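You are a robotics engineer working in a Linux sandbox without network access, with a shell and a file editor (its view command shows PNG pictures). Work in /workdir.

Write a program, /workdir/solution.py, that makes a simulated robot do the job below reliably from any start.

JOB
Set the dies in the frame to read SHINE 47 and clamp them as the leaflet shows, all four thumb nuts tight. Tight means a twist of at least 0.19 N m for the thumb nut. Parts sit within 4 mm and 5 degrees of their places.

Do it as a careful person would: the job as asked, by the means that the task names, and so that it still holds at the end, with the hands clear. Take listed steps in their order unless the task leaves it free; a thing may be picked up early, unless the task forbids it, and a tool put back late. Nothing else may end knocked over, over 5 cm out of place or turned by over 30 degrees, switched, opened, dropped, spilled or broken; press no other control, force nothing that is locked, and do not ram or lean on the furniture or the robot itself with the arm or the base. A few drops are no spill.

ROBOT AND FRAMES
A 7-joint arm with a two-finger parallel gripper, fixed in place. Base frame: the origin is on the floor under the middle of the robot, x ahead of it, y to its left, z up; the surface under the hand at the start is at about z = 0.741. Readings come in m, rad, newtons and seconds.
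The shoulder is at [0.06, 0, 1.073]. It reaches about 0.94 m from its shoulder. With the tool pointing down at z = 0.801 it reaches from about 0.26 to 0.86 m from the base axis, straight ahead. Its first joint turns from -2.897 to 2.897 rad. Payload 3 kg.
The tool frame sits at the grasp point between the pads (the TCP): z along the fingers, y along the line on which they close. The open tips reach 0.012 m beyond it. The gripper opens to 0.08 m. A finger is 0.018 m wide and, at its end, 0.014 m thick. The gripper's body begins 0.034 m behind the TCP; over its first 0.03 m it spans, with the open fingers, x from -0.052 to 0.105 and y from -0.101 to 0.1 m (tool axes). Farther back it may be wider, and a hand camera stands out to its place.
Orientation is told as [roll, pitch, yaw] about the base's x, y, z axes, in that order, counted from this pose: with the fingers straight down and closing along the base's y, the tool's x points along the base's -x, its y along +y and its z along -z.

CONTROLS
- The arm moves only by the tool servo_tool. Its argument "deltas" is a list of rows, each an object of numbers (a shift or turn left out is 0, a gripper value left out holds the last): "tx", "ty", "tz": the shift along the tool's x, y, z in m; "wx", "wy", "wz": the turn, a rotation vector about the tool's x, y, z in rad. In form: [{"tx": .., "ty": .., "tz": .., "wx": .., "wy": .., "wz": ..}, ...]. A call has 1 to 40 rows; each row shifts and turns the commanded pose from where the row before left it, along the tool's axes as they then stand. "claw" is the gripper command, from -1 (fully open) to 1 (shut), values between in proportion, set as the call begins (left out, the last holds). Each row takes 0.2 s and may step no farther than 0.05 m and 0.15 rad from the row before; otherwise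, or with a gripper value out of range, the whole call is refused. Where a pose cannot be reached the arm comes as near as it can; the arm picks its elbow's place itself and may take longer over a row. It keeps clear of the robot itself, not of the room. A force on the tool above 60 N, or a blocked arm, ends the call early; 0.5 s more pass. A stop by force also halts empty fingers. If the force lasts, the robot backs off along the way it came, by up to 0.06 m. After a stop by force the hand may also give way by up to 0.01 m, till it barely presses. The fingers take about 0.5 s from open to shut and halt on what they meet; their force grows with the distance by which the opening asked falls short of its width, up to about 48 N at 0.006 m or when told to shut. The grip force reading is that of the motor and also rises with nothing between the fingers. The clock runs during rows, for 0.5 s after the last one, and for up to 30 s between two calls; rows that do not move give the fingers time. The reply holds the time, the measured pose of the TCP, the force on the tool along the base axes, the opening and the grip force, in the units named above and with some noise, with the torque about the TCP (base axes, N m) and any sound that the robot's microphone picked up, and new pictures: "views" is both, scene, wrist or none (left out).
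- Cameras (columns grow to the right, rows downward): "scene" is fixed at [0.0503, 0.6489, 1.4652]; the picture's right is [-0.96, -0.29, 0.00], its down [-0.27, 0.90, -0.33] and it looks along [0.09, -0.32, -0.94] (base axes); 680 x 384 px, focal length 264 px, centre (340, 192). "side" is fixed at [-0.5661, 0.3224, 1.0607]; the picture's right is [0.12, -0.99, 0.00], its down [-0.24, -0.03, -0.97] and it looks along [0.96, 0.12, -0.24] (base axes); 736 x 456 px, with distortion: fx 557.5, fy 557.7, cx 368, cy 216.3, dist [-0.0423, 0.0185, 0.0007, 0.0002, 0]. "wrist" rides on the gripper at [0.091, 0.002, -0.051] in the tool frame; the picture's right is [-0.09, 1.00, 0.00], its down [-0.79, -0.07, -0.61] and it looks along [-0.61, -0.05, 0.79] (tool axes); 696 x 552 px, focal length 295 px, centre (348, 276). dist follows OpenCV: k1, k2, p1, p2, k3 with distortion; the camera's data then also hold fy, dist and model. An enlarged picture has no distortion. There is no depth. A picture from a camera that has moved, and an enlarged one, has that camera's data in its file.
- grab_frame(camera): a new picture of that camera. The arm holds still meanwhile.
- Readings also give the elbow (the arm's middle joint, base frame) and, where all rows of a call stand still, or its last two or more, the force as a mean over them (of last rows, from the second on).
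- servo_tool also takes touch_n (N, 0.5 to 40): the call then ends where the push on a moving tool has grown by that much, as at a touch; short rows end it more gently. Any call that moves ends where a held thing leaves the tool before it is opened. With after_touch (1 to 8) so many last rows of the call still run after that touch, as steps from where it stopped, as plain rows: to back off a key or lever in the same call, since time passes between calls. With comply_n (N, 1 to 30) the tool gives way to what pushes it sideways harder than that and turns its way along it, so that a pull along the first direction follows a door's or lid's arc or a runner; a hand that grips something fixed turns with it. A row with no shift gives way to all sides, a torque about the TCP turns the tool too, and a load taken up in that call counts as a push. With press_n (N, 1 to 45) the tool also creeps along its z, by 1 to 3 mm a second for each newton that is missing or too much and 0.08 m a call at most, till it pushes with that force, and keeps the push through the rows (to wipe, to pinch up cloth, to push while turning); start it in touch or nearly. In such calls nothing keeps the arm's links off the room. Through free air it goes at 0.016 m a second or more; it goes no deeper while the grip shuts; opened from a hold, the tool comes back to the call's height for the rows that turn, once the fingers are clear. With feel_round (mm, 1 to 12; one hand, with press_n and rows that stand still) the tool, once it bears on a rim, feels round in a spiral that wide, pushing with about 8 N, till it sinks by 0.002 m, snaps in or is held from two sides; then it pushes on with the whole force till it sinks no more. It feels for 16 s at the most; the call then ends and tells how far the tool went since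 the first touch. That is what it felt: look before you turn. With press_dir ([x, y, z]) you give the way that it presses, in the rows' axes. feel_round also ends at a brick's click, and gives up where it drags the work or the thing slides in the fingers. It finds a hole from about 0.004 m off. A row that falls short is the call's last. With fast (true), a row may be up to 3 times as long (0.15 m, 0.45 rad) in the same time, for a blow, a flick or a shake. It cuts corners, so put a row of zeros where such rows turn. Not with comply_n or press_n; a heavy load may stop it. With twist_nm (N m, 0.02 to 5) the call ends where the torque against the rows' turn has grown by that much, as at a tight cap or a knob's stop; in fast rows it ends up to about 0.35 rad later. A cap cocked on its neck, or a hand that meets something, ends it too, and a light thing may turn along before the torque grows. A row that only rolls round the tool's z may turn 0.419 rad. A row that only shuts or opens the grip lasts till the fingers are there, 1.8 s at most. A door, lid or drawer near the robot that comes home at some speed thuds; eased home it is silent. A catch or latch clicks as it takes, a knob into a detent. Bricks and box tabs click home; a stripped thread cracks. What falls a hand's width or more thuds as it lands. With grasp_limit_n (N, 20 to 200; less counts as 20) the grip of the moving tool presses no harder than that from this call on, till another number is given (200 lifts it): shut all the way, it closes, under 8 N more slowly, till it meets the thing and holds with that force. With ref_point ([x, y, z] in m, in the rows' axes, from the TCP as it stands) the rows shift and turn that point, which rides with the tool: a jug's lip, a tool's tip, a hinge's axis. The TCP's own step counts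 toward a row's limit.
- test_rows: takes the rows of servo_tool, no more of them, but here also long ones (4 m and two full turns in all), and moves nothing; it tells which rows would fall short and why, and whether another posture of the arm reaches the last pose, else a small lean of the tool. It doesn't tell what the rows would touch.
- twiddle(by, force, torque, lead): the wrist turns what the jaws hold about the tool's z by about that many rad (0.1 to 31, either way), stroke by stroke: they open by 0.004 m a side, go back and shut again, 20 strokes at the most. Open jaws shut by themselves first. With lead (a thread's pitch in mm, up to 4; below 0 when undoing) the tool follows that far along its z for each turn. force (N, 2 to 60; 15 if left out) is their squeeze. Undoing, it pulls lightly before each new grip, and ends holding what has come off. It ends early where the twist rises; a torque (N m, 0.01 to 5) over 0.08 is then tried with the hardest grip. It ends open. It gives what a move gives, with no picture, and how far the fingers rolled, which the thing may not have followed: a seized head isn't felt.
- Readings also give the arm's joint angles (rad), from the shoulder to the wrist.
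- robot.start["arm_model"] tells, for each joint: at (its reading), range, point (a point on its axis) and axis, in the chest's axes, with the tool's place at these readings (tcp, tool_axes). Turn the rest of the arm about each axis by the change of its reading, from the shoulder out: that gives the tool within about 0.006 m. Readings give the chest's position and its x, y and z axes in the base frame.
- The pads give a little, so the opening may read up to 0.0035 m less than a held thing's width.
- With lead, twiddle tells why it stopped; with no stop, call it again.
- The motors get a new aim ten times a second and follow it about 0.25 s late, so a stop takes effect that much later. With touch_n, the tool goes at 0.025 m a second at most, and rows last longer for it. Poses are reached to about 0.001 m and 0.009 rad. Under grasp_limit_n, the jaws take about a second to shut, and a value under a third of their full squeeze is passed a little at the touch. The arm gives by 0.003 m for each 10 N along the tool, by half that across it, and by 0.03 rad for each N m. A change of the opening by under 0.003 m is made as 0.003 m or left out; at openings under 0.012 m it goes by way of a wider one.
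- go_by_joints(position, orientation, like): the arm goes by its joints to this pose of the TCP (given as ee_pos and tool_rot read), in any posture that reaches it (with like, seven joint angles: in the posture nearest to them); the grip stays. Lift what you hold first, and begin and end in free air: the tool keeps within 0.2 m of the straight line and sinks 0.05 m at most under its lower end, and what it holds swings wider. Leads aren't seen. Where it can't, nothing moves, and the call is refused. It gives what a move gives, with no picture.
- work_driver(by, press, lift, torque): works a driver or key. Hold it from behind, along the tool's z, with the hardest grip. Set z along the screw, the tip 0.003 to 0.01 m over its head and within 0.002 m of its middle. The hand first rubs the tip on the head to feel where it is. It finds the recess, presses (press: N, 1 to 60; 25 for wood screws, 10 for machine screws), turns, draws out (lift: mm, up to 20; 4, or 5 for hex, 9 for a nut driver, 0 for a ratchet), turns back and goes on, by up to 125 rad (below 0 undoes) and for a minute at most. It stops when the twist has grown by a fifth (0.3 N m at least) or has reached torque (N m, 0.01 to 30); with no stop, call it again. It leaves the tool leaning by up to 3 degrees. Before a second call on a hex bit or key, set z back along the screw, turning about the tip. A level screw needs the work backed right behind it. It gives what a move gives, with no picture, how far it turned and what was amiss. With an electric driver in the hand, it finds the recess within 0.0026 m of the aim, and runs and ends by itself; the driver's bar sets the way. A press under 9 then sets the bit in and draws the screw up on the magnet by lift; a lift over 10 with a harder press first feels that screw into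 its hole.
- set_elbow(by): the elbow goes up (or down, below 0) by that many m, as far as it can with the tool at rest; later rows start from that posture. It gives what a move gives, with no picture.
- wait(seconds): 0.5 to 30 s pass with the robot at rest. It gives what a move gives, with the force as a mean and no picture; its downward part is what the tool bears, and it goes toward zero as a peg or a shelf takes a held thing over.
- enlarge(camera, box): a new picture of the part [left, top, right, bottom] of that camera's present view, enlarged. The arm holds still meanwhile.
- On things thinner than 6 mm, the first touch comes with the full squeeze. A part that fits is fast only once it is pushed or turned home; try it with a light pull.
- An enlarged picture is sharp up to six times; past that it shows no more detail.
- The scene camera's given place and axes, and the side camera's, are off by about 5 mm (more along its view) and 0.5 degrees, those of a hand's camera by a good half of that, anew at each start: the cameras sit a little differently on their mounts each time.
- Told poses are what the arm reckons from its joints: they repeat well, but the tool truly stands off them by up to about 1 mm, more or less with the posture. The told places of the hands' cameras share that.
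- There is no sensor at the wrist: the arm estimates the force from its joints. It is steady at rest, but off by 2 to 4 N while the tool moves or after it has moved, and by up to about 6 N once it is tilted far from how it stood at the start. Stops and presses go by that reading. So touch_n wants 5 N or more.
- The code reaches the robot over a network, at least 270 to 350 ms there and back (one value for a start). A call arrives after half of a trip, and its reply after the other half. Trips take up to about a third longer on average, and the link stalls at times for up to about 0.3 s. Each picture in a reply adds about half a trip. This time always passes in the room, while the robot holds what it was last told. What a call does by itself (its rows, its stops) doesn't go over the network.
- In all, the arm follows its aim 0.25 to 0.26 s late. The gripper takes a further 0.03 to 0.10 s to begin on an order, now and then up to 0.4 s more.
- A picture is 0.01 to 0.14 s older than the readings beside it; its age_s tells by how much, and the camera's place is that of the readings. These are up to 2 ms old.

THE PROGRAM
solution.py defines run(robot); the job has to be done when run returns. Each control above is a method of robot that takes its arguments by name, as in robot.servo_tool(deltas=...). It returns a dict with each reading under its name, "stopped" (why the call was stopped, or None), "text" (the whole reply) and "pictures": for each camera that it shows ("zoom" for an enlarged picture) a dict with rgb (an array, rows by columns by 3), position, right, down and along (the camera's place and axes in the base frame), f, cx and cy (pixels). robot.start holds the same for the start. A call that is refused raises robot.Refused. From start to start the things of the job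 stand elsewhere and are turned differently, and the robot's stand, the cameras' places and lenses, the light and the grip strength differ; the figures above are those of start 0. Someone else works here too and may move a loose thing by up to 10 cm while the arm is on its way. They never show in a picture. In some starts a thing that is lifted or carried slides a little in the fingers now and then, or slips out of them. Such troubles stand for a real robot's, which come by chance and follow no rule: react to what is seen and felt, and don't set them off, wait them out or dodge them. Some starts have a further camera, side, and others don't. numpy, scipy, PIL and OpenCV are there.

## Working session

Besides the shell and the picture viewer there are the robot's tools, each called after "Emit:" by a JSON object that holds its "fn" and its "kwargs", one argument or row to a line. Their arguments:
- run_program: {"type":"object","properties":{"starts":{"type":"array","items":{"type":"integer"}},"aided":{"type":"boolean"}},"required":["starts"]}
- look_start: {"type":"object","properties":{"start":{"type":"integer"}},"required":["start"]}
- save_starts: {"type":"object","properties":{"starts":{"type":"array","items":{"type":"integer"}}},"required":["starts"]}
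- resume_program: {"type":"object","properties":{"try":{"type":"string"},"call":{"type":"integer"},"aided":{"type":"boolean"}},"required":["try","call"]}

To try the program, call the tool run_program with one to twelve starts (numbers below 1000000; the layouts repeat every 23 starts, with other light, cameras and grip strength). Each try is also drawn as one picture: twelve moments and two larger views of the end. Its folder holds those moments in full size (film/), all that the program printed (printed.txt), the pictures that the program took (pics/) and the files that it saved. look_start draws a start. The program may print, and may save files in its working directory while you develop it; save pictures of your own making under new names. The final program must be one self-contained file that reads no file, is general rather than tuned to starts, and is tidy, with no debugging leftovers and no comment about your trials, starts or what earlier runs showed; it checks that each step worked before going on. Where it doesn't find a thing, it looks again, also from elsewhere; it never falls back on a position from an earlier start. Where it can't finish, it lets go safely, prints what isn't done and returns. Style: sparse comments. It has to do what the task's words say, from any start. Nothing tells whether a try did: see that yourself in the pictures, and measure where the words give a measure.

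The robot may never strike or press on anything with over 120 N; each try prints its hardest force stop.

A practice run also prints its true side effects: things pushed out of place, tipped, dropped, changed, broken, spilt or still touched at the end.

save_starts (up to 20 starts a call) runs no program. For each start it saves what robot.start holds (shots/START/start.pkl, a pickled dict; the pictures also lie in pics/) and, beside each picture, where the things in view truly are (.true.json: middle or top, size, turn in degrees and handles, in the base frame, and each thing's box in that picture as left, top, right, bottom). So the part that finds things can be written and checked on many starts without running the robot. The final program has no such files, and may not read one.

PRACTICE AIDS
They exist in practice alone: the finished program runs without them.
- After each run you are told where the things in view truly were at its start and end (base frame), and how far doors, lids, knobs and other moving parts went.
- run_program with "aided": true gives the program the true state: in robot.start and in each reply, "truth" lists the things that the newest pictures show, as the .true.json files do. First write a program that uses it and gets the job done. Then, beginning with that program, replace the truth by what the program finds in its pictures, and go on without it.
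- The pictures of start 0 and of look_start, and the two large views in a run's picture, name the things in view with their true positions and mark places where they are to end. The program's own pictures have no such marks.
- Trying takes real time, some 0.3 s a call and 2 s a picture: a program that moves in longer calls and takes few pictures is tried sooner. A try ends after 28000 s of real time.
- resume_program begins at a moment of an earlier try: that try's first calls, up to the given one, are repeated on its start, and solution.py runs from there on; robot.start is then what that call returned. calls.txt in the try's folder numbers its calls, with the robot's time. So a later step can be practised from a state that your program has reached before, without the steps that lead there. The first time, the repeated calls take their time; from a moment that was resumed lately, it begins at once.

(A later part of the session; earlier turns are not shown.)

Emit:
{"fn": "run_program", "kwargs": {
  "starts": [138,140,142,143,145,146,149,150,152,153,156,159]
}}

```text
start 138: the program ran to its end; ended at 1404 s after 410 calls; force stops 0; side effects: none; picture: runs/050_start138/film.png
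truly, at the start (base frame, m): letter s die middle [0.298, 0.571, 0.752], turned 121.0 degrees; letter h die middle [0.02, 0.517, 0.752], turned -97.0 degrees; letter i die middle [0.102, 0.339, 0.752], turned 6.0 degrees; letter n die middle [0.132, 0.615, 0.752], turned 11.0 degrees; letter e die middle [0.582, 0.492, 0.752], turned -107.0 degrees; die spacer middle [-0.022, 0.32, 0.752], turned -97.0 degrees; figure four die middle [0.642, 0.34, 0.752], turned 158.0 degrees; figure seven die middle [0.743, 0.523, 0.752], turned 120.0 degrees; clamp bar middle [0.391, 0.29, 0.746], turned -4.0 degrees; clamp bar middle [0.376, 0.363, 0.746], turned 5.0 degrees; thumb nut middle [0.183, 0.614, 0.75], turned -94.0 degrees; thumb nut middle [0.555, 0.412, 0.75], turned -176.0 degrees; thumb nut middle [0.143, 0.476, 0.75], turned -132.0 degrees; thumb nut middle [0.513, 0.552, 0.75], turned -2.0 degrees; letter f die middle [-0.089, 0.399, 0.752], turned -41.0 degrees; leaflet middle [0.311, 0.769, 0.876], turned -7.0 degrees
truly, at the end (base frame, m): letter s die middle [0.23, 0.475, 0.76], turned 176.0 degrees; letter h die middle [0.265, 0.473, 0.76], turned -4.0 degrees; letter i die middle [0.3, 0.47, 0.76], turned -4.0 degrees; letter n die middle [0.335, 0.467, 0.76], turned -4.0 degrees; letter e die middle [0.371, 0.465, 0.76], turned -4.0 degrees; die spacer middle [0.399, 0.463, 0.76], turned -4.0 degrees; figure four die middle [0.429, 0.46, 0.76], turned -4.0 degrees; figure seven die middle [0.464, 0.458, 0.76], turned -4.0 degrees; clamp bar middle [0.343, 0.423, 0.763], turned -4.0 degrees; clamp bar middle [0.35, 0.511, 0.763], turned -4.0 degrees; thumb nut middle [0.499, 0.5, 0.777], turned 49.0 degrees; thumb nut middle [0.195, 0.433, 0.777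], turned -47.0 degrees; thumb nut middle [0.493, 0.412, 0.777], turned -44.0 degrees; thumb nut middle [0.201, 0.522, 0.777], turned -179.0 degrees; leaflet middle [0.311, 0.769, 0.876], turned -7.0 degrees
S: the S slipped out; trying again
Done: setting S
H: the H is not where it was expected; trying again
Done: setting H
Done: setting I
N: the N slipped out; trying again
Done: setting N
Done: setting E
Done: setting 4
Done: setting 7
Done: closing up 47
Done: setting the spacer
Done: checking the row
Done: laying the back bar
Done: laying the front bar
Done: fitting the back left nut
Done: fitting the back right nut
Done: fitting the front right nut
Done: fitting the front left nut
Done: tightening the nuts

start 140: the program ran to its end; ended at 1375 s after 402 calls; force stops 0; side effects: none; picture: runs/050_start140/film.png
truly, at the start (base frame, m): letter s die middle [0.264, 0.268, 0.747], turned -40.0 degrees; letter h die middle [0.89, -0.152, 0.747], turned 161.0 degrees; letter i die middle [0.51, 0.506, 0.747], turned 73.0 degrees; letter n die middle [0.428, 0.393, 0.747], turned -104.0 degrees; letter e die middle [0.587, -0.078, 0.747], turned -51.0 degrees; die spacer middle [0.665, 0.246, 0.747], turned -16.0 degrees; figure four die middle [0.836, -0.008, 0.747], turned -59.0 degrees; figure seven die middle [0.751, -0.055, 0.747], turned -53.0 degrees; clamp bar middle [0.455, 0.083, 0.742], turned -49.0 degrees; clamp bar middle [0.489, 0.133, 0.742], turned -46.0 degrees; thumb nut middle [0.522, 0.386, 0.745], turned -48.0 degrees; thumb nut middle [0.853, 0.086, 0.745], turned 11.0 degrees; thumb nut middle [0.52, -0.077, 0.745], turned -169.0 degrees; thumb nut middle [0.74, 0.135, 0.745], turned -90.0 degrees; figure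 one die middle [0.8, -0.161, 0.747], turned -13.0 degrees
truly, at the end (base frame, m): letter s die middle [0.511, 0.237, 0.755], turned -48.0 degrees; letter h die middle [0.533, 0.213, 0.755], turned -48.0 degrees; letter i die middle [0.555, 0.189, 0.755], turned 132.0 degrees; letter n die middle [0.576, 0.165, 0.755], turned -48.0 degrees; letter e die middle [0.598, 0.142, 0.755], turned -48.0 degrees; die spacer middle [0.616, 0.122, 0.755], turned -47.0 degrees; figure four die middle [0.635, 0.102, 0.755], turned -48.0 degrees; figure seven die middle [0.656, 0.078, 0.755], turned -48.0 degrees; clamp bar middle [0.553, 0.13, 0.757], turned -48.0 degrees; clamp bar middle [0.614, 0.185, 0.757], turned -48.0 degrees; thumb nut middle [0.707, 0.083, 0.77], turned 21.0 degrees; thumb nut middle [0.461, 0.232, 0.77], turned 179.0 degrees; thumb nut middle [0.647, 0.028, 0.77], turned -30.0 degrees; thumb nut middle [0.521, 0.287, 0.77], turned 43.0 degrees; leaflet middle [0.836, 0.318, 0.866], turned -47.0 degrees; figure one die middle [0.8, -0.161, 0.747], turned -13.0 degrees
Done: setting S
Done: setting H
Done: setting I
Done: setting N
Done: setting E
Done: setting 4
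Done: setting 7
Done: closing up 47
Done: setting the spacer
Done: checking the row
Done: laying the back bar
Done: laying the front bar
Done: fitting the back left nut
Done: fitting the back right nut
Done: fitting the front right nut
Done: fitting the front left nut
Done: tightening the nuts

start 142: the program ran to its end; ended at 3633 s after 587 calls; force stops 0; side effects: none; picture: runs/050_start142/film.png
truly, at the start (base frame, m): letter s die middle [0.556, 0.119, 0.753], turned 117.0 degrees; letter h die middle [0.36, 0.625, 0.753], turned -112.0 degrees; letter i die middle [0.238, 0.725, 0.753], turned -92.0 degrees; letter n die middle [0.727, 0.185, 0.753], turned -146.0 degrees; letter e die middle [0.443, 0.073, 0.753], turned -3.0 degrees; die spacer middle [0.274, 0.594, 0.753], turned -106.0 degrees; figure four die middle [0.775, 0.27, 0.753], turned 15.0 degrees; figure seven die middle [0.218, 0.525, 0.753], turned 30.0 degrees; clamp bar middle [0.29, 0.259, 0.747], turned -39.0 degrees; clamp bar middle [0.283, 0.355, 0.747], turned -43.0 degrees; thumb nut middle [0.553, 0.453, 0.75], turned 44.0 degrees; thumb nut middle [0.569, 0.324, 0.75], turned -3.0 degrees; thumb nut middle [0.183, 0.654, 0.75], turned 50.0 degrees; thumb nut middle [0.52, 0.162, 0.75], turned -56.0 degrees; figure one die middle [0.662, 0.056, 0.753], turned -3.0 degrees
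truly, at the end (base frame, m): letter s die middle [0.348, 0.45, 0.761], turned 133.0 degrees; letter h die middle [0.372, 0.424, 0.761], turned -47.0 degrees; letter i die middle [0.238, 0.725, 0.753], turned -92.0 degrees; letter n die middle [0.727, 0.185, 0.753], turned -146.0 degrees; letter e die middle [0.443, 0.073, 0.753], turned -3.0 degrees; die spacer middle [0.274, 0.594, 0.753], turned -106.0 degrees; figure four die middle [0.775, 0.27, 0.753], turned 15.0 degrees; figure seven die middle [0.218, 0.525, 0.753], turned 30.0 degrees; clamp bar middle [0.29, 0.259, 0.747], turned -39.0 degrees; clamp bar middle [0.283, 0.355, 0.747], turned -43.0 degrees; thumb nut middle [0.553, 0.453, 0.75], turned 44.0 degrees; thumb nut middle [0.569, 0.324, 0.75], turned -3.0 degrees; thumb nut middle [0.183, 0.654, 0.75], turned 50.0 degrees; thumb nut middle [0.52, 0.162, 0.75], turned -56.0 degrees; leaflet middle [0.594, 0.646, 0.874], turned -41.0 degrees; figure one die middle [0.662, 0.056, 0.753], turned -3.0 degrees
S: the S is not where it was expected; trying again
Done: setting S
Done: setting H
I: the I is not to be found; trying again
I: the I is not to be found; trying again
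I: the I is not to be found; trying again
I: the I is not to be found; trying again
I: the I is not to be found; trying again
I: the I is not to be found; trying again
I: the I is not to be found; trying again
I: the I is not to be found; trying again
I: the I is not to be found; trying again
I: the I is not to be found; trying again
I: the I is not to be found; trying again
I: the I is not to be found; trying again
Stopped: no success with the I. Not done: setting I, setting N, setting E, setting 4, setting 7, closing up 47, setting the spacer, checking the row, laying the back bar, laying the front bar, fitting the back left nut, fitting the back right nut, fitting the front right nut, fitting the front left nut, tightening the nuts

start 143: the program ran to its end; ended at 1500 s after 397 calls; force stops 0; side effects: none; picture: runs/050_start143/film.png
truly, at the start (base frame, m): letter s die middle [0.031, 0.781, 0.749], turned -139.0 degrees; letter h die middle [0.524, 0.515, 0.749], turned -2.0 degrees; letter i die middle [0.601, 0.666, 0.749], turned -7.0 degrees; letter n die middle [0.015, 0.574, 0.749], turned 132.0 degrees; letter e die middle [0.048, 0.353, 0.749], turned 141.0 degrees; die spacer middle [-0.035, 0.389, 0.749], turned 5.0 degrees; figure four die middle [0.481, 0.658, 0.749], turned -141.0 degrees; figure seven die middle [0.546, 0.374, 0.749], turned 91.0 degrees; clamp bar middle [0.292, 0.367, 0.743], turned 7.0 degrees; clamp bar middle [0.296, 0.42, 0.743], turned 5.0 degrees; thumb nut middle [0.168, 0.632, 0.747], turned 128.0 degrees; thumb nut middle [0.226, 0.664, 0.747], turned -77.0 degrees; thumb nut middle [0.321, 0.623, 0.747], turned 173.0 degrees; thumb nut middle [0.227, 0.617, 0.747], turned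 0.0 degrees
truly, at the end (base frame, m): letter s die middle [0.15, 0.526, 0.757], turned -175.0 degrees; letter h die middle [0.185, 0.529, 0.757], turned 5.0 degrees; letter i die middle [0.22, 0.531, 0.757], turned 5.0 degrees; letter n die middle [0.254, 0.534, 0.757], turned -175.0 degrees; letter e die middle [0.289, 0.537, 0.757], turned 5.0 degrees; die spacer middle [0.319, 0.54, 0.757], turned 5.0 degrees; figure four die middle [0.347, 0.542, 0.757], turned 5.0 degrees; figure seven die middle [0.382, 0.545, 0.757], turned 5.0 degrees; clamp bar middle [0.27, 0.491, 0.76], turned 5.0 degrees; clamp bar middle [0.262, 0.579, 0.76], turned 5.0 degrees; thumb nut middle [0.417, 0.503, 0.774], turned -69.0 degrees; thumb nut middle [0.122, 0.479, 0.774], turned 111.0 degrees; thumb nut middle [0.115, 0.567, 0.774], turned -3.0 degrees; thumb nut middle [0.41, 0.591, 0.774], turned 123.0 degrees; leaflet middle [0.35, 0.826, 0.871], turned 7.0 degrees; figure one die middle [0.592, 0.516, 0.749], turned 0.0 degrees
Done: setting S
Done: setting H
Done: setting I
Done: setting N
Done: setting E
Done: setting 4
Done: setting 7
Done: closing up 47
Done: setting the spacer
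Done: checking the row
Done: laying the back bar
Done: laying the front bar
Done: fitting the back left nut
Done: fitting the back right nut
Done: fitting the front right nut
Done: fitting the front left nut
Done: tightening the nuts

start 145: the program ran to its end; ended at 1500 s after 392 calls; force stops 0; side effects: none; picture: runs/050_start145/film.png
truly, at the start (base frame, m): letter s die middle [0.586, 0.495, 0.744], turned 169.0 degrees; letter h die middle [0.018, 0.657, 0.744], turned -48.0 degrees; letter i die middle [-0.057, 0.564, 0.744], turned 140.0 degrees; letter n die middle [0.67, 0.534, 0.744], turned -8.0 degrees; letter e die middle [0.541, 0.258, 0.744], turned 7.0 degrees; die spacer middle [0.575, 0.596, 0.744], turned 159.0 degrees; figure four die middle [0.138, 0.608, 0.744], turned -158.0 degrees; figure seven die middle [0.251, 0.601, 0.744], turned 86.0 degrees; clamp bar middle [0.262, 0.254, 0.739], turned -8.0 degrees; clamp bar middle [0.303, 0.336, 0.739], turned -11.0 degrees; thumb nut middle [0.444, 0.544, 0.742], turned -168.0 degrees; thumb nut middle [0.526, 0.548, 0.742], turned -13.0 degrees; thumb nut middle [0.337, 0.542, 0.742], turned -56.0 degrees; thumb nut middle [0.587, 0.362, 0.742], turned -41.0 degrees; leaflet middle [0.32, 0.783, 0.869], turned -7.0 degrees; letter f die middle [-0.014, 0.4, 0.744], turned -48.0 degrees
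truly, at the end (base frame, m): letter s die middle [0.202, 0.457, 0.752], turned 174.0 degrees; letter h die middle [0.235, 0.453, 0.752], turned -6.0 degrees; letter i die middle [0.269, 0.45, 0.752], turned 174.0 degrees; letter n die middle [0.302, 0.446, 0.752], turned -6.0 degrees; letter e die middle [0.336, 0.443, 0.752], turned -6.0 degrees; die spacer middle [0.364, 0.44, 0.752], turned 174.0 degrees; figure four die middle [0.392, 0.437, 0.752], turned -6.0 degrees; figure seven die middle [0.426, 0.433, 0.752], turned -6.0 degrees; clamp bar middle [0.309, 0.403, 0.755], turned -6.0 degrees; clamp bar middle [0.319, 0.488, 0.755], turned -6.0 degrees; thumb nut middle [0.462, 0.473, 0.768], turned -99.0 degrees; thumb nut middle [0.453, 0.388, 0.768], turned 62.0 degrees; thumb nut middle [0.166, 0.418, 0.768], turned 47.0 degrees; thumb nut middle [0.175, 0.503, 0.768], turned 94.0 degrees; leaflet middle [0.32, 0.783, 0.869], turned -7.0 degrees; letter f die middle [-0.014, 0.4, 0.744], turned -48.0 degrees
Done: setting S
Done: setting H
Done: setting I
N: the N is not where it was expected; trying again
Done: setting N
Done: setting E
Done: setting 4
Done: setting 7
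Done: closing up 47
Done: setting the spacer
Done: checking the row
Done: laying the back bar
Done: laying the front bar
Done: fitting the back left nut
Done: fitting the back right nut
Done: fitting the front right nut
Done: fitting the front left nut
Done: tightening the nuts

start 146: the program ran to its end; ended at 1558 s after 436 calls; force stops 0; side effects: none; picture: runs/050_start146/film.png
truly, at the start (base frame, m): letter s die middle [0.221, 0.744, 0.753], turned 18.0 degrees; letter h die middle [-0.012, 0.624, 0.753], turned 21.0 degrees; letter i die middle [-0.036, 0.824, 0.753], turned 9.0 degrees; letter n die middle [0.346, 0.377, 0.753], turned -55.0 degrees; letter e die middle [0.588, 0.441, 0.753], turned 17.0 degrees; die spacer middle [0.121, 0.807, 0.753], turned -38.0 degrees; figure four die middle [0.414, 0.486, 0.753], turned 24.0 degrees; figure seven die middle [0.417, 0.316, 0.753], turned -15.0 degrees; clamp bar middle [0.156, 0.395, 0.748], turned 137.0 degrees; clamp bar middle [0.16, 0.484, 0.748], turned -41.0 degrees; thumb nut middle [0.302, 0.682, 0.751], turned -119.0 degrees; thumb nut middle [0.258, 0.629, 0.751], turned -60.0 degrees; thumb nut middle [0.537, 0.579, 0.751], turned 34.0 degrees; thumb nut middle [0.364, 0.536, 0.751], turned 154.0 degrees; figure one die middle [0.466, 0.235, 0.753], turned -91.0 degrees
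truly, at the end (base frame, m): letter s die middle [0.141, 0.632, 0.761], turned 141.0 degrees; letter h die middle [0.165, 0.611, 0.761], turned -39.0 degrees; letter i die middle [0.189, 0.591, 0.761], turned -39.0 degrees; letter n die middle [0.213, 0.571, 0.761], turned -39.0 degrees; letter e die middle [0.238, 0.551, 0.761], turned -40.0 degrees; die spacer middle [0.258, 0.534, 0.761], turned -40.0 degrees; figure four die middle [0.278, 0.517, 0.761], turned -39.0 degrees; figure seven die middle [0.303, 0.497, 0.761], turned -39.0 degrees; clamp bar middle [0.197, 0.533, 0.763], turned 141.0 degrees; clamp bar middle [0.247, 0.596, 0.763], turned -40.0 degrees; thumb nut middle [0.3, 0.448, 0.776], turned 180.0 degrees; thumb nut middle [0.092, 0.619, 0.776], turned -79.0 degrees; thumb nut middle [0.143, 0.681, 0.776], turned -33.0 degrees; thumb nut middle [0.351, 0.509, 0.776], turned 93.0 degrees; leaflet middle [0.399, 0.829, 0.869], turned -38.0 degrees
Done: setting S
Done: setting H
I: the I slipped out; trying again
Done: setting I
Done: setting N
E: the E slipped out; trying again
Done: setting E
Done: setting 4
Done: setting 7
Done: closing up 47
Done: setting the spacer
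Done: checking the row
Done: laying the back bar
Done: laying the front bar
Done: fitting the back left nut
Done: fitting the back right nut
Done: fitting the front right nut
Done: fitting the front left nut
Done: tightening the nuts

start 149: the program ran to its end; ended at 1399 s after 372 calls; force stops 0; side effects: none; picture: runs/050_start149/film.png
truly, at the start (base frame, m): letter s die middle [0.543, 0.357, 0.758], turned 109.0 degrees; letter h die middle [0.112, 0.659, 0.758], turned -44.0 degrees; letter i die middle [0.022, 0.602, 0.758], turned -3.0 degrees; letter n die middle [0.159, 0.736, 0.758], turned 37.0 degrees; letter e die middle [0.344, 0.219, 0.758], turned -57.0 degrees; die spacer middle [0.391, 0.151, 0.758], turned -42.0 degrees; figure four die middle [0.607, 0.137, 0.758], turned 94.0 degrees; figure seven die middle [0.245, 0.741, 0.758], turned 69.0 degrees; clamp bar middle [0.196, 0.357, 0.752], turned -49.0 degrees; clamp bar middle [0.214, 0.411, 0.752], turned -48.0 degrees; thumb nut middle [0.448, 0.602, 0.756], turned 60.0 degrees; thumb nut middle [0.501, 0.511, 0.756], turned 92.0 degrees; thumb nut middle [0.282, 0.625, 0.756], turned 117.0 degrees; thumb nut middle [0.427, 0.494, 0.756], turned 67.0 degrees; letter f die middle [0.062, 0.707, 0.758], turned -41.0 degrees
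truly, at the end (base frame, m): letter s die middle [0.231, 0.546, 0.766], turned 130.0 degrees; letter h die middle [0.253, 0.519, 0.766], turned -50.0 degrees; letter i die middle [0.275, 0.493, 0.766], turned -50.0 degrees; letter n die middle [0.298, 0.466, 0.766], turned -50.0 degrees; letter e die middle [0.32, 0.439, 0.766], turned -50.0 degrees; die spacer middle [0.339, 0.417, 0.766], turned -50.0 degrees; figure four die middle [0.357, 0.395, 0.766], turned -50.0 degrees; figure seven die middle [0.38, 0.368, 0.766], turned -50.0 degrees; clamp bar middle [0.27, 0.429, 0.769], turned -50.0 degrees; clamp bar middle [0.339, 0.485, 0.769], turned -50.0 degrees; thumb nut middle [0.177, 0.543, 0.783], turned 143.0 degrees; thumb nut middle [0.244, 0.599, 0.783], turned 174.0 degrees; thumb nut middle [0.367, 0.315, 0.783], turned 168.0 degrees; thumb nut middle [0.434, 0.371, 0.783], turned 95.0 degrees; leaflet middle [0.517, 0.719, 0.873], turned -47.0 degrees; letter f die middle [0.062, 0.707, 0.758], turned -41.0 degrees
Done: setting S
Done: setting H
Done: setting I
Done: setting N
Done: setting E
Done: setting 4
Done: setting 7
Done: closing up 47
Done: setting the spacer
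Done: checking the row
Done: laying the back bar
Done: laying the front bar
Done: fitting the back left nut
Done: fitting the back right nut
Done: fitting the front right nut
Done: fitting the front left nut
Done: tightening the nuts

start 150: the program ran to its end; ended at 1468 s after 454 calls; force stops 0; side effects: none; picture: runs/050_start150/film.png
truly, at the start (base frame, m): letter s die middle [0.575, 0.414, 0.748], turned 8.0 degrees; letter h die middle [0.057, 0.485, 0.748], turned 98.0 degrees; letter i die middle [0.098, 0.355, 0.748], turned -70.0 degrees; letter n die middle [0.654, 0.415, 0.748], turned 100.0 degrees; letter e die middle [0.69, 0.576, 0.748], turned 67.0 degrees; die spacer middle [0.621, 0.34, 0.748], turned 86.0 degrees; figure four die middle [0.1, 0.635, 0.748], turned 62.0 degrees; figure seven die middle [-0.095, 0.63, 0.748], turned -26.0 degrees; clamp bar middle [0.393, 0.315, 0.742], turned 5.0 degrees; clamp bar middle [0.37, 0.397, 0.742], turned 14.0 degrees; thumb nut middle [0.208, 0.678, 0.746], turned 23.0 degrees; thumb nut middle [0.454, 0.637, 0.746], turned -7.0 degrees; thumb nut middle [0.131, 0.471, 0.746], turned 65.0 degrees; thumb nut middle [0.544, 0.633, 0.746], turned 170.0 degrees; letter f die middle [-0.038, 0.377, 0.748], turned 24.0 degrees; aerosol can middle [-0.157, 0.795, 0.839], turned -17.0 degrees
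truly, at the end (base frame, m): letter s die middle [0.238, 0.5, 0.756], turned -176.0 degrees; letter h die middle [0.273, 0.503, 0.756], turned -176.0 degrees; letter i die middle [0.308, 0.505, 0.756], turned 4.0 degrees; letter n die middle [0.343, 0.508, 0.756], turned -176.0 degrees; letter e die middle [0.378, 0.51, 0.756], turned 4.0 degrees; die spacer middle [0.407, 0.512, 0.756], turned -177.0 degrees; figure four die middle [0.436, 0.514, 0.756], turned 4.0 degrees; figure seven die middle [0.471, 0.516, 0.756], turned 4.0 degrees; clamp bar middle [0.357, 0.465, 0.759], turned 4.0 degrees; clamp bar middle [0.352, 0.553, 0.759], turned 4.0 degrees; thumb nut middle [0.507, 0.474, 0.773], turned 41.0 degrees; thumb nut middle [0.203, 0.543, 0.773], turned 13.0 degrees; thumb nut middle [0.501, 0.563, 0.773], turned 52.0 degrees; thumb nut middle [0.209, 0.454, 0.773], turned -145.0 degrees; leaflet middle [0.364, 0.838, 0.875], turned 2.0 degrees; figure one die middle [0.754, 0.482, 0.748], turned -7.0 degrees
Done: setting S
Done: setting H
I: the I is not where it was expected; trying again
Done: setting I
Done: setting N
Done: setting E
Done: setting 4
Done: setting 7
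Done: closing up 47
Done: setting the spacer
Done: checking the row
Done: laying the back bar
Done: laying the front bar
Done: fitting the back left nut
Done: fitting the back right nut
Done: fitting the front right nut
Done: fitting the front left nut
Done: tightening the nuts

start 152: the program ran to its end; ended at 1457 s after 378 calls; force stops 0; side effects: none; picture: runs/050_start152/film.png
truly, at the start (base frame, m): letter s die middle [0.594, 0.048, 0.751], turned 34.0 degrees; letter h die middle [0.821, 0.119, 0.751], turned 31.0 degrees; letter i die middle [0.856, 0.329, 0.751], turned 144.0 degrees; letter n die middle [0.347, 0.704, 0.751], turned 164.0 degrees; letter e die middle [0.664, 0.164, 0.751], turned -147.0 degrees; die spacer middle [0.277, 0.422, 0.751], turned 49.0 degrees; figure four die middle [0.407, 0.582, 0.751], turned -62.0 degrees; figure seven die middle [0.437, 0.679, 0.751], turned -110.0 degrees; clamp bar middle [0.456, 0.241, 0.745], turned -47.0 degrees; clamp bar middle [0.503, 0.267, 0.745], turned -50.0 degrees; thumb nut middle [0.689, 0.243, 0.749], turned 147.0 degrees; thumb nut middle [0.727, 0.299, 0.749], turned -114.0 degrees; thumb nut middle [0.754, 0.205, 0.749], turned 59.0 degrees; thumb nut middle [0.619, 0.464, 0.749], turned -12.0 degrees; letter f die middle [0.167, 0.625, 0.751], turned -21.0 degrees
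truly, at the end (base frame, m): letter s die middle [0.448, 0.458, 0.759], turned 134.0 degrees; letter h die middle [0.472, 0.433, 0.759], turned 134.0 degrees; letter i die middle [0.496, 0.408, 0.759], turned 134.0 degrees; letter n die middle [0.52, 0.383, 0.759], turned 134.0 degrees; letter e die middle [0.545, 0.358, 0.759], turned -46.0 degrees; die spacer middle [0.565, 0.337, 0.759], turned 134.0 degrees; figure four die middle [0.585, 0.316, 0.759], turned -46.0 degrees; figure seven die middle [0.61, 0.291, 0.759], turned -46.0 degrees; clamp bar middle [0.497, 0.344, 0.762], turned -46.0 degrees; clamp bar middle [0.56, 0.405, 0.762], turned -46.0 degrees; thumb nut middle [0.394, 0.451, 0.776], turned 178.0 degrees; thumb nut middle [0.664, 0.298, 0.776], turned -85.0 degrees; thumb nut middle [0.457, 0.512, 0.776], turned 151.0 degrees; thumb nut middle [0.6, 0.237, 0.776], turned 23.0 degrees; leaflet middle [0.689, 0.667, 0.866], turned -42.0 degrees
Done: setting S
Done: setting H
Done: setting I
Done: setting N
Done: setting E
Done: setting 4
Done: setting 7
Done: closing up 47
Done: setting the spacer
Done: checking the row
Done: laying the back bar
Done: laying the front bar
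Done: fitting the back left nut
Done: fitting the back right nut
Done: fitting the front right nut
Done: fitting the front left nut
Done: tightening the nuts

start 153: the program ran to its end; ended at 1382 s after 398 calls; force stops 0; side effects: none; picture: runs/050_start153/film.png
truly, at the start (base frame, m): letter s die middle [0.778, -0.03, 0.745], turned 92.0 degrees; letter h die middle [0.617, 0.296, 0.745], turned 140.0 degrees; letter i die middle [0.408, 0.341, 0.745], turned 131.0 degrees; letter n die middle [0.766, 0.156, 0.745], turned 94.0 degrees; letter e die middle [0.891, 0.004, 0.745], turned -68.0 degrees; die spacer middle [0.678, -0.13, 0.745], turned 100.0 degrees; figure four die middle [0.405, 0.438, 0.745], turned 128.0 degrees; figure seven die middle [0.252, 0.278, 0.745], turned 6.0 degrees; clamp bar middle [0.445, 0.039, 0.74], turned 135.0 degrees; clamp bar middle [0.52, 0.09, 0.74], turned -40.0 degrees; thumb nut middle [0.353, 0.297, 0.743], turned 27.0 degrees; thumb nut middle [0.555, 0.391, 0.743], turned 128.0 degrees; thumb nut middle [0.811, 0.09, 0.743], turned 28.0 degrees; thumb nut middle [0.734, 0.199, 0.743], turned -37.0 degrees; leaflet middle [0.818, 0.373, 0.868], turned -46.0 degrees
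truly, at the end (base frame, m): letter s die middle [0.492, 0.251, 0.752], turned 135.0 degrees; letter h die middle [0.514, 0.229, 0.752], turned -45.0 degrees; letter i die middle [0.537, 0.206, 0.752], turned 135.0 degrees; letter n die middle [0.559, 0.184, 0.752], turned 135.0 degrees; letter e die middle [0.581, 0.162, 0.752], turned -45.0 degrees; die spacer middle [0.6, 0.143, 0.752], turned 135.0 degrees; figure four die middle [0.618, 0.124, 0.752], turned -45.0 degrees; figure seven die middle [0.64, 0.101, 0.752], turned -45.0 degrees; clamp bar middle [0.538, 0.149, 0.755], turned 135.0 degrees; clamp bar middle [0.595, 0.204, 0.755], turned -45.0 degrees; thumb nut middle [0.689, 0.109, 0.767], turned -166.0 degrees; thumb nut middle [0.633, 0.053, 0.767], turned -35.0 degrees; thumb nut middle [0.501, 0.3, 0.767], turned -73.0 degrees; thumb nut middle [0.444, 0.244, 0.767], turned -141.0 degrees; leaflet middle [0.818, 0.373, 0.868], turned -46.0 degrees
Done: setting S
Done: setting H
Done: setting I
Done: setting N
Done: setting E
Done: setting 4
Done: setting 7
Done: closing up 47
Done: setting the spacer
Done: checking the row
Done: laying the back bar
Done: laying the front bar
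Done: fitting the back left nut
Done: fitting the back right nut
Done: fitting the front right nut
Done: fitting the front left nut
Done: tightening the nuts

start 156: the program ran to its end; ended at 1376 s after 383 calls; force stops 0; side effects: none; picture: runs/050_start156/film.png
truly, at the start (base frame, m): letter s die middle [0.378, 0.717, 0.748], turned -125.0 degrees; letter h die middle [-0.056, 0.741, 0.748], turned -5.0 degrees; letter i die middle [0.36, 0.469, 0.748], turned 65.0 degrees; letter n die middle [0.566, 0.501, 0.748], turned -16.0 degrees; letter e die middle [0.101, 0.71, 0.748], turned -69.0 degrees; die spacer middle [0.037, 0.52, 0.748], turned 2.0 degrees; figure four die middle [0.534, 0.663, 0.748], turned 176.0 degrees; figure seven die middle [0.615, 0.604, 0.748], turned -63.0 degrees; clamp bar middle [0.053, 0.404, 0.743], turned -5.0 degrees; clamp bar middle [0.497, 0.395, 0.743], turned -7.0 degrees; thumb nut middle [0.226, 0.489, 0.746], turned -107.0 degrees; thumb nut middle [0.242, 0.438, 0.746], turned 153.0 degrees; thumb nut middle [0.073, 0.624, 0.746], turned -125.0 degrees; thumb nut middle [0.231, 0.67, 0.746], turned 101.0 degrees
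truly, at the end (base frame, m): letter s die middle [0.199, 0.596, 0.757], turned -4.0 degrees; letter h die middle [0.234, 0.593, 0.757], turned -4.0 degrees; letter i die middle [0.269, 0.591, 0.757], turned 176.0 degrees; letter n die middle [0.304, 0.589, 0.757], turned -4.0 degrees; letter e die middle [0.339, 0.587, 0.757], turned -4.0 degrees; die spacer middle [0.368, 0.585, 0.757], turned -4.0 degrees; figure four die middle [0.397, 0.583, 0.757], turned -4.0 degrees; figure seven die middle [0.432, 0.58, 0.757], turned -4.0 degrees; clamp bar middle [0.312, 0.543, 0.759], turned -4.0 degrees; clamp bar middle [0.319, 0.632, 0.759], turned -4.0 degrees; thumb nut middle [0.462, 0.534, 0.773], turned 12.0 degrees; thumb nut middle [0.163, 0.554, 0.773], turned -55.0 degrees; thumb nut middle [0.169, 0.643, 0.773], turned 28.0 degrees; thumb nut middle [0.468, 0.623, 0.773], turned -81.0 degrees; leaflet middle [0.278, 0.923, 0.871], turned -9.0 degrees; letter f die middle [-0.036, 0.536, 0.748], turned 26.0 degrees
Done: setting S
Done: setting H
Done: setting I
Done: setting N
Done: setting E
Done: setting 4
Done: setting 7
Done: closing up 47
Done: setting the spacer
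Done: checking the row
Done: laying the back bar
Done: laying the front bar
Done: fitting the back left nut
Done: fitting the back right nut
Done: fitting the front right nut
Done: fitting the front left nut
Done: tightening the nuts

start 159: the program ran to its end; ended at 1517 s after 419 calls; force stops 0; side effects: none; picture: runs/050_start159/film.png
truly, at the start (base frame, m): letter s die middle [0.223, 0.782, 0.741], turned 105.0 degrees; letter h die middle [0.139, 0.67, 0.741], turned 106.0 degrees; letter i die middle [0.103, 0.539, 0.741], turned 63.0 degrees; letter n die middle [0.562, 0.243, 0.741], turned -136.0 degrees; letter e die middle [0.464, 0.205, 0.741], turned -22.0 degrees; die spacer middle [0.718, 0.442, 0.741], turned 141.0 degrees; figure four die middle [-0.013, 0.536, 0.741], turned 44.0 degrees; figure seven die middle [0.725, 0.27, 0.741], turned -67.0 degrees; clamp bar middle [0.227, 0.322, 0.735], turned 139.0 degrees; clamp bar middle [0.327, 0.361, 0.735], turned -48.0 degrees; thumb nut middle [0.495, 0.458, 0.739], turned -132.0 degrees; thumb nut middle [0.461, 0.53, 0.739], turned -41.0 degrees; thumb nut middle [0.307, 0.608, 0.739], turned 1.0 degrees; thumb nut middle [0.491, 0.138, 0.739], turned -130.0 degrees; leaflet middle [0.533, 0.7, 0.86], turned -34.0 degrees
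truly, at the end (base frame, m): letter s die middle [0.274, 0.521, 0.749], turned 141.0 degrees; letter h die middle [0.301, 0.501, 0.749], turned 141.0 degrees; letter i die middle [0.327, 0.479, 0.749], turned 141.0 degrees; letter n die middle [0.353, 0.458, 0.749], turned -39.0 degrees; letter e die middle [0.38, 0.438, 0.749], turned -39.0 degrees; die spacer middle [0.401, 0.42, 0.749], turned 141.0 degrees; figure four die middle [0.423, 0.402, 0.749], turned -38.0 degrees; figure seven die middle [0.45, 0.381, 0.749], turned -39.0 degrees; clamp bar middle [0.335, 0.419, 0.751], turned 142.0 degrees; clamp bar middle [0.388, 0.485, 0.751], turned -39.0 degrees; thumb nut middle [0.501, 0.395, 0.765], turned 74.0 degrees; thumb nut middle [0.276, 0.574, 0.765], turned 161.0 degrees; thumb nut middle [0.224, 0.507, 0.765], turned -99.0 degrees; thumb nut middle [0.448, 0.329, 0.765], turned 71.0 degrees; leaflet middle [0.533, 0.7, 0.86], turned -34.0 degrees
Done: setting S
Done: setting H
Done: setting I
Done: setting N
Done: setting E
4: the 4 is not where it was expected; trying again
Done: setting 4
Done: setting 7
Done: closing up 47
Done: setting the spacer
Done: checking the row
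Done: laying the back bar
Done: laying the front bar
Done: fitting the back left nut
Done: fitting the back right nut
Done: fitting the front right nut
Done: fitting the front left nut
Done: tightening the nuts
```

```bash
cd /workdir && cmp solution.py final_050.py && echo same && ls runs | tail -15 && cat runs/050_start142/printed.txt && ls runs/050_start142 runs/050_start142/pics | head -150 && wc -l src/*
```

```text
same
049_start135
049_start137
049_start157
050_start138
050_start140
050_start142
050_start143
050_start145
050_start146
050_start149
050_start150
050_start152
050_start153
050_start156
050_start159
S: the S is not where it was expected; trying again
Done: setting S
Done: setting H
I: the I is not to be found; trying again
I: the I is not to be found; trying again
I: the I is not to be found; trying again
I: the I is not to be found; trying again
I: the I is not to be found; trying again
I: the I is not to be found; trying again
I: the I is not to be found; trying again
I: the I is not to be found; trying again
I: the I is not to be found; trying again
I: the I is not to be found; trying again
I: the I is not to be found; trying again
I: the I is not to be found; trying again
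Stopped: no success with the I. Not done: setting I, setting N, setting E, setting 4, setting 7, closing up 47, setting the spacer, checking the row, laying the back bar, laying the front bar, fitting the back left nut, fitting the back right nut, fitting the front right nut, fitting the front left nut, tightening the nuts
runs/050_start142:
calls.txt
film
film.png
pics
printed.txt
solution.py

runs/050_start142/pics:
000_scene.json
000_scene.png
000_side.json
000_side.png
000_wrist.json
000_wrist.png
001_wrist.json
001_wrist.png
004_wrist.json
004_wrist.png
007_wrist.json
007_wrist.png
009_wrist.json
009_wrist.png
012_wrist.json
012_wrist.png
015_wrist.json
015_wrist.png
017_wrist.json
017_wrist.png
020_wrist.json
020_wrist.png
022_wrist.json
022_wrist.png
025_wrist.json
025_wrist.png
027_wrist.json
027_wrist.png
030_wrist.json
030_wrist.png
032_wrist.json
032_wrist.png
035_wrist.json
035_wrist.png
037_wrist.json
037_wrist.png
040_wrist.json
040_wrist.png
042_wrist.json
042_wrist.png
045_wrist.json
045_wrist.png
047_wrist.json
047_wrist.png
049_wrist.json
049_wrist.png
052_wrist.json
052_wrist.png
055_wrist.json
055_wrist.png
056_zoom.json
056_zoom.png
059_zoom.json
059_zoom.png
063_wrist.json
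063_wrist.png
065_wrist.json
065_wrist.png
066_zoom.json
066_zoom.png
069_zoom.json
069_zoom.png
076_zoom.json
076_zoom.png
083_zoom.json
083_zoom.png
086_wrist.json
086_wrist.png
087_zoom.json
087_zoom.png
090_zoom.json
090_zoom.png
096_zoom.json
096_zoom.png
103_zoom.json
103_zoom.png
105_wrist.json
105_wrist.png
108_wrist.json
108_wrist.png
111_wrist.json
111_wrist.png
114_wrist.json
114_wrist.png
117_wrist.json
117_wrist.png
120_wrist.json
120_wrist.png
122_wrist.json
122_wrist.png
127_wrist.json
127_wrist.png
129_wrist.json
129_wrist.png
132_wrist.json
132_wrist.png
135_wrist.json
135_wrist.png
138_wrist.json
138_wrist.png
140_wrist.json
140_wrist.png
142_wrist.json
142_wrist.png
145_wrist.json
145_wrist.png
147_wrist.json
147_wrist.png
149_wrist.json
149_wrist.png
151_wrist.json
151_wrist.png
153_wrist.json
153_wrist.png
157_wrist.json
157_wrist.png
159_wrist.json
159_wrist.png
161_wrist.json
161_wrist.png
163_wrist.json
163_wrist.png
166_wrist.json
166_wrist.png
168_wrist.json
168_wrist.png
170_wrist.json
170_wrist.png
173_wrist.json
173_wrist.png
175_wrist.json
175_wrist.png
178_wrist.json
178_wrist.png
180_wrist.json
180_wrist.png
182_wrist.json
182_wrist.png
185_wrist.json
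185_wrist.png
187_wrist.json
  316 src/a_geometry.py
  217 src/b_vision.py
  195 src/c_arm.py
  225 src/d_bench.py
  180 src/e_grasp.py
   65 src/f_survey.py
  435 src/g_job.py
 1633 total
```

```bash
cd /workdir && cat src/b_vision.py
```

```text
# ---------------------------------------------------------------- vision

Edges = namedtuple("Edges", "points pixels across step rising own")

# How far edges are sought (mm), round by round.
WIDE, CLOSE = (4, 3, 2, 1.5), (1.8, 1.2, 0.8, 0.7)


class View:
    """A picture of the wrist camera, with the hand as it then stood."""

    def __init__(self, picture, tool, opening, correction):
        self.rgb = picture["rgb"].astype(np.float32)
        self.size = np.array(self.rgb.shape[1::-1])
        self.focal = picture["f"]
        self.lens = np.array([[self.focal, 0, picture["cx"] - 0.5], [0, self.focal, picture["cy"] - 0.5], [0, 0, 1]])
        axes = np.column_stack([picture["right"], picture["down"], picture["along"]])
        self.camera = pose(picture["position"], turn_of(axes)) @ correction
        self.tool = tool
        self.hand = hand_boxes(opening)[:-1]
        self.screens = []

    def pixels(self, points):
        """Projects points given in the camera's frame."""
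        return (points @ self.lens[:2].T) / np.maximum(points[..., 2:], 1e-3)

    def shows(self, points):
        pixels, mount = self.pixels(points), inv(self.tool) @ self.camera
        inside = (points[:, 2] > 0.02) & (pixels > 6).all(1) & (pixels < self.size - 7).all(1)
        return inside & ~hidden(mount[:3, 3], apply(mount, points), self.hand)

    def shows_all(self, part):
        return self.shows(apply(inv(self.camera), part.points[::5])).mean() > 0.97

    def from_above(self, image, plane, cell, count):
        """The image as it falls on a square grid about the plane's origin, and that grid's pose."""
        grid = plane @ np.diag([cell, cell, 1, 1]) @ pose((-(count // 2), -(count // 2), 0))
        mapping = self.lens @ (inv(self.camera) @ grid)[:3, [0, 1, 3]]
        blur = max(0.3 * cell * self.focal / norm(plane[:3, 3] - self.camera[:3, 3]), 0.3)
        return cv2.warpPerspective(cv2.GaussianBlur(image, (0, 0), blur), mapping, (count, count),
                                   flags=cv2.WARP_INVERSE_MAP | cv2.INTER_LINEAR), grid

    def cue(self, name):
        logs = np.log(self.rgb + 12)
        tints = (logs - logs[..., 1:2])[::4, ::4].reshape(-1, 3)
        cast = np.median(tints[np.argsort(norm(tints, axis=1))[:len(tints) // 2]], axis=0)
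        red, green, blue = cv2.split(logs - cast)
        if name == "red":
            return np.clip(red - green - np.maximum(green - blue, 0) / 2, 0.15, 0.5) - 0.15
        if name == "blue":
            return np.clip(blue - red, 0.3, 0.65) - 0.3
        if name == "yellow":
            return np.clip(np.minimum(red, green + 0.2) - blue, 0.3, 0.8) - 0.3
        return {"grey": green, "brass": red, "warm": np.minimum(red, green) - blue}[name]

    def colour_suits(self, part):
        """A nut has to look brassy, and a die that hides its face grey."""
        pixels = self.pixels(apply(inv(self.camera), part.points))[None]
        if part.kind == "nut":
            return np.percentile(sample(self.cue("warm"), pixels), 70) > 0.06
        tints = ("red", "blue", "yellow") if part.kind in GLYPHS and part.toppled else ()
        return all(np.percentile(sample(self.cue(tint), pixels), 70) < 0.1 for tint in tints)

    def outline(self, shape, seen):
        """The shape's edge samples that show when it stands at `seen` in the camera's frame."""
        points, tangents, facing, and_facing, signs = np.hsplit(shape.edges, [3, 6, 9, 12])
        eye = inv(seen)[:3, 3]
        keep = ((eye - points) * facing).sum(1) * ((eye - points) * and_facing).sum(1) >= 0
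        keep &= ~hidden(eye, points, shape.boxes + [[0.15 * MM], [-0.15 * MM]]) & self.shows(apply(seen, points))
        for part in self.screens:
            local = inv(part.place) @ self.camera @ seen
            keep &= ~hidden(apply(local, eye), apply(local, points), part.shape.boxes + [[0.4 * MM], [-0.4 * MM]])
        points = points[keep]
        pixels = self.pixels(apply(seen, points))
        along = unit(self.pixels(apply(seen, points + 1e-4 * tangents[keep])) - pixels)
        return points, pixels, along, signs[keep]

    def find_edges(self, shape, seen, reach):
        """Looks across each edge sample, up to `reach` metres, for the picture's edge.
        The edge is the sample's own unless a parallel sample lies nearer to it."""
        points, pixels, along, signs = self.outline(shape, seen)
        across = along[:, ::-1] * (-1, 1)
        scale = self.focal / apply(seen, points)[:, 2]
        step = np.maximum(reach * scale / 8, 0.4)
        if not len(points):
            return Edges(points, pixels, across, step, step, step > 0)
        line = pixels[:, None] + np.arange(-12, 13)[:, None] * (across * step[:, None])[:, None]
        profile = np.mean([sample(self.rgb, line + k * along[:, None]) for k in range(-2, 3)], axis=0)
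        slope = ndimage.gaussian_filter1d(profile @ shape.tint, 1.4, axis=1, order=1)[:, 3:-3]
        strength = norm(slope, axis=2) * (slope.sum(2) * signs >= 0)
        before, here, after = strength[:, :-2], strength[:, 1:-1], strength[:, 2:]
        peaks = here * (here >= before) * (here >= after)
        best = np.arange(len(points)), (peaks * np.exp(-(np.arange(-8, 9) / 8) ** 2)).argmax(1)
        offset = best[1] - 8 + 0.5 * (before - after)[best] / np.minimum((before + after - 2 * here)[best], -1e-6)
        found = pixels + (np.clip(offset, -9, 9) * step)[:, None] * across
        lengthwise, crosswise = (abs(found @ axis.T - (pixels * axis).sum(1)) for axis in (along, across))
        rivals = ((abs(along @ along.T) > 0.95) & (lengthwise < 4.5 * MM * scale)
                  & (crosswise < np.diag(crosswise)[:, None] - 0.5))
        rising = np.sign(slope[:, 1:-1].sum(2)[best]) * (peaks[best] > 1.8)
        return Edges(points, found, across, step, rising, (signs[:, 0] != 0) | ~rivals.any(1))

    def misses(self, edges, seen, bloom):
        """How far the samples lie off their edges, in steps; bright areas swell by `bloom` pixels."""
        offsets = ((self.pixels(apply(seen, edges.points)) - edges.pixels) * edges.across).sum(1)
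        return ((offsets - bloom * edges.rising) / edges.step)[edges.rising != 0]


def sample(image, pixels):
    return cv2.remap(image, pixels.astype(np.float32), None, cv2.INTER_CUBIC, borderMode=cv2.BORDER_REPLICATE)


def fit(shape, views, model, spread, reaches):
    """Adjusts the model's numbers till the shape's edges lie on those of the pictures.
    Gives the numbers and the share of the edges that agree."""
    values, nudges = np.zeros(len(spread) + 1), np.eye(len(spread) + 1)

    def misses(trial):
        return np.concatenate([view.misses(edges, seen, 0.4 * trial[-1])
                               for view, edges, seen in zip(views, found, model(trial[:-1] * spread))])

    for reach in reaches:
        found = [view.find_edges(shape, seen, max(reach, shape.roughness) * MM)
                 for view, seen in zip(views, model(values[:-1] * spread))]
        miss, own = misses(values), np.concatenate([edges.own[edges.rising != 0] for edges in found])
        if len(miss) < 12:
            return values[:-1] * spread, 0.0
        slopes = np.array([misses(values + 1e-3 * nudge) - miss for nudge in nudges]) * 1e3
        for softness in (4, 3, 2, 1.5, 1.5):
            weighted = 0.3 * own * slopes / (1 + (miss / softness) ** 2)
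            values = values - np.linalg.solve(weighted @ slopes.T + nudges, weighted @ miss + values)
            miss = misses(values)
    samples = sum(len(edges.points) for edges in found) - (~own).sum()
    return values[:-1] * spread, (own & (abs(miss) < 2.5)).sum() / max(samples, 1)


def refine(part, view, axes, shift, turn=(0, 0, 0), reaches=CLOSE):
    """The part moved onto its edges; shift (mm) and turn (rad) tell how freely, along the given axes."""
    def model(values):
        return [inv(view.camera) @ part.moved(axes, values[:3], values[3:]).place]

    values, score = fit(part.shape, [view], model, [*np.multiply(shift, MM), *turn], reaches)
    return part.moved(axes, values[:3], values[3:], score)


def best_of(parts):
    """The part that fits best; the first is the expected one and wins a near tie."""
    parts = list(parts)
    return max(parts, key=lambda part: part.score + 0.08 * (part is parts[0]))


def likelier(usual, unusual, apart):
    """The usual pose of a part, unless one well apart from it fits far better."""
    return unusual if unusual.distance(usual) > apart and 0.78 * unusual.score > usual.score else usual


def match_patterns(view, patterns, plane, radius, least):
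    """Parts whose pattern shows about the origin of the plane that they lie on."""
    first, hits = patterns[0], []
    image, cell = view.cue(first.cue), Shape.CELL * first.shape.mm
    count = 2 * int(radius / cell + max(first.image.shape) / 2) + 1
    grain = np.random.default_rng(0).normal(0, 0.03, (count, count)).astype(np.float32)
    for yaw in np.arange(first.turns) * np.pi / first.turns:
        top, grid = view.from_above(image, plane @ level(first.height * UP, yaw), cell, count)
        for pattern in patterns:
            for flip in range(round(pattern.shape.period / np.pi)):
                scores = cv2.matchTemplate(top + grain, np.rot90(pattern.image, 2 * flip), cv2.TM_CCOEFF_NORMED)
                peaks = (scores > least) & (scores == cv2.dilate(scores, np.ones((9, 9))))
                for spot in np.argwhere(peaks):
                    row, column = spot + np.array(pattern.image.shape) // 2
                    ground = apply(inv(plane) @ grid, (column, row, -first.height))
                    hits.append(pattern.shape.lying(plane @ level(ground, yaw + flip * np.pi), pattern.roll))
                    hits[-1].score = scores[tuple(spot)]
    return distinct(hits)


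def distinct(parts):
    kept = []
    for part in sorted(parts, key=lambda p: -p.score):
        if not any(other.overlaps(part) for other in kept):
            kept.append(part)
    return kept


def disc(size):
    return cv2.getStructuringElement(cv2.MORPH_ELLIPSE, (size, size))


def frame_candidates(view, centre):
    """Bright oblongs of the frame's proportions, as (pose, scale), the likeliest first."""
    cell, found = 3 * MM, []
    top, grid = view.from_above(view.rgb[..., 1], pose(centre + RAIL_TOP * MM * UP), cell, 361)
    top = cv2.morphologyEx(cv2.morphologyEx(top, cv2.MORPH_CLOSE, disc(7)), cv2.MORPH_OPEN, disc(29))
    for threshold in np.geomspace(30, 220, 22):
        for contour in cv2.findContours(np.uint8(top > threshold), cv2.RETR_LIST, cv2.CHAIN_APPROX_SIMPLE)[0]:
            middle, sides, angle = cv2.minAreaRect(contour)
            length, width = max(sides) * cell, min(sides) * cell
            if 0.28 < length < 0.45 and 0.09 < width < 0.16:
                at = apply(grid, (*middle, -RAIL_TOP * MM))
                across = bearing(at) - np.pi / 2
                yaw = across + wrap(np.radians(angle + 90 * (sides[0] < sides[1])) - across, np.pi)
                score = cv2.contourArea(contour) / np.prod(sides) - abs(np.log(length / width / 3.15))
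                found.append((score, level(at, yaw), length / 0.358))
    return [entry[1:] for entry in sorted(found, key=lambda entry: -entry[0])[:6]]


def fit_frame(views, place, scale, reaches, free_mount=False):
    """The frame and, from varied views, the error in the camera's told mounting."""
    def model(values):
        frame = place @ level(values[:3], values[3]) @ np.diag([1 + values[4]] * 3 + [1])
        return [inv(view.camera @ pose(values[5:8], values[8:])) @ frame for view in views]

    mounting = np.array([0.003] * 3 + [0.005] * 3) * (1 if free_mount else 1e-3)
    values, score = fit(Shape("frame", scale), views, model, [0.02, 0.02, 0.008, 0.1, 0.06, *mounting], reaches)
    frame = Part(Shape("frame", scale * (1 + values[4])), place @ level(values[:3], values[3]), score)
    return frame, pose(values[5:8], values[8:])
```

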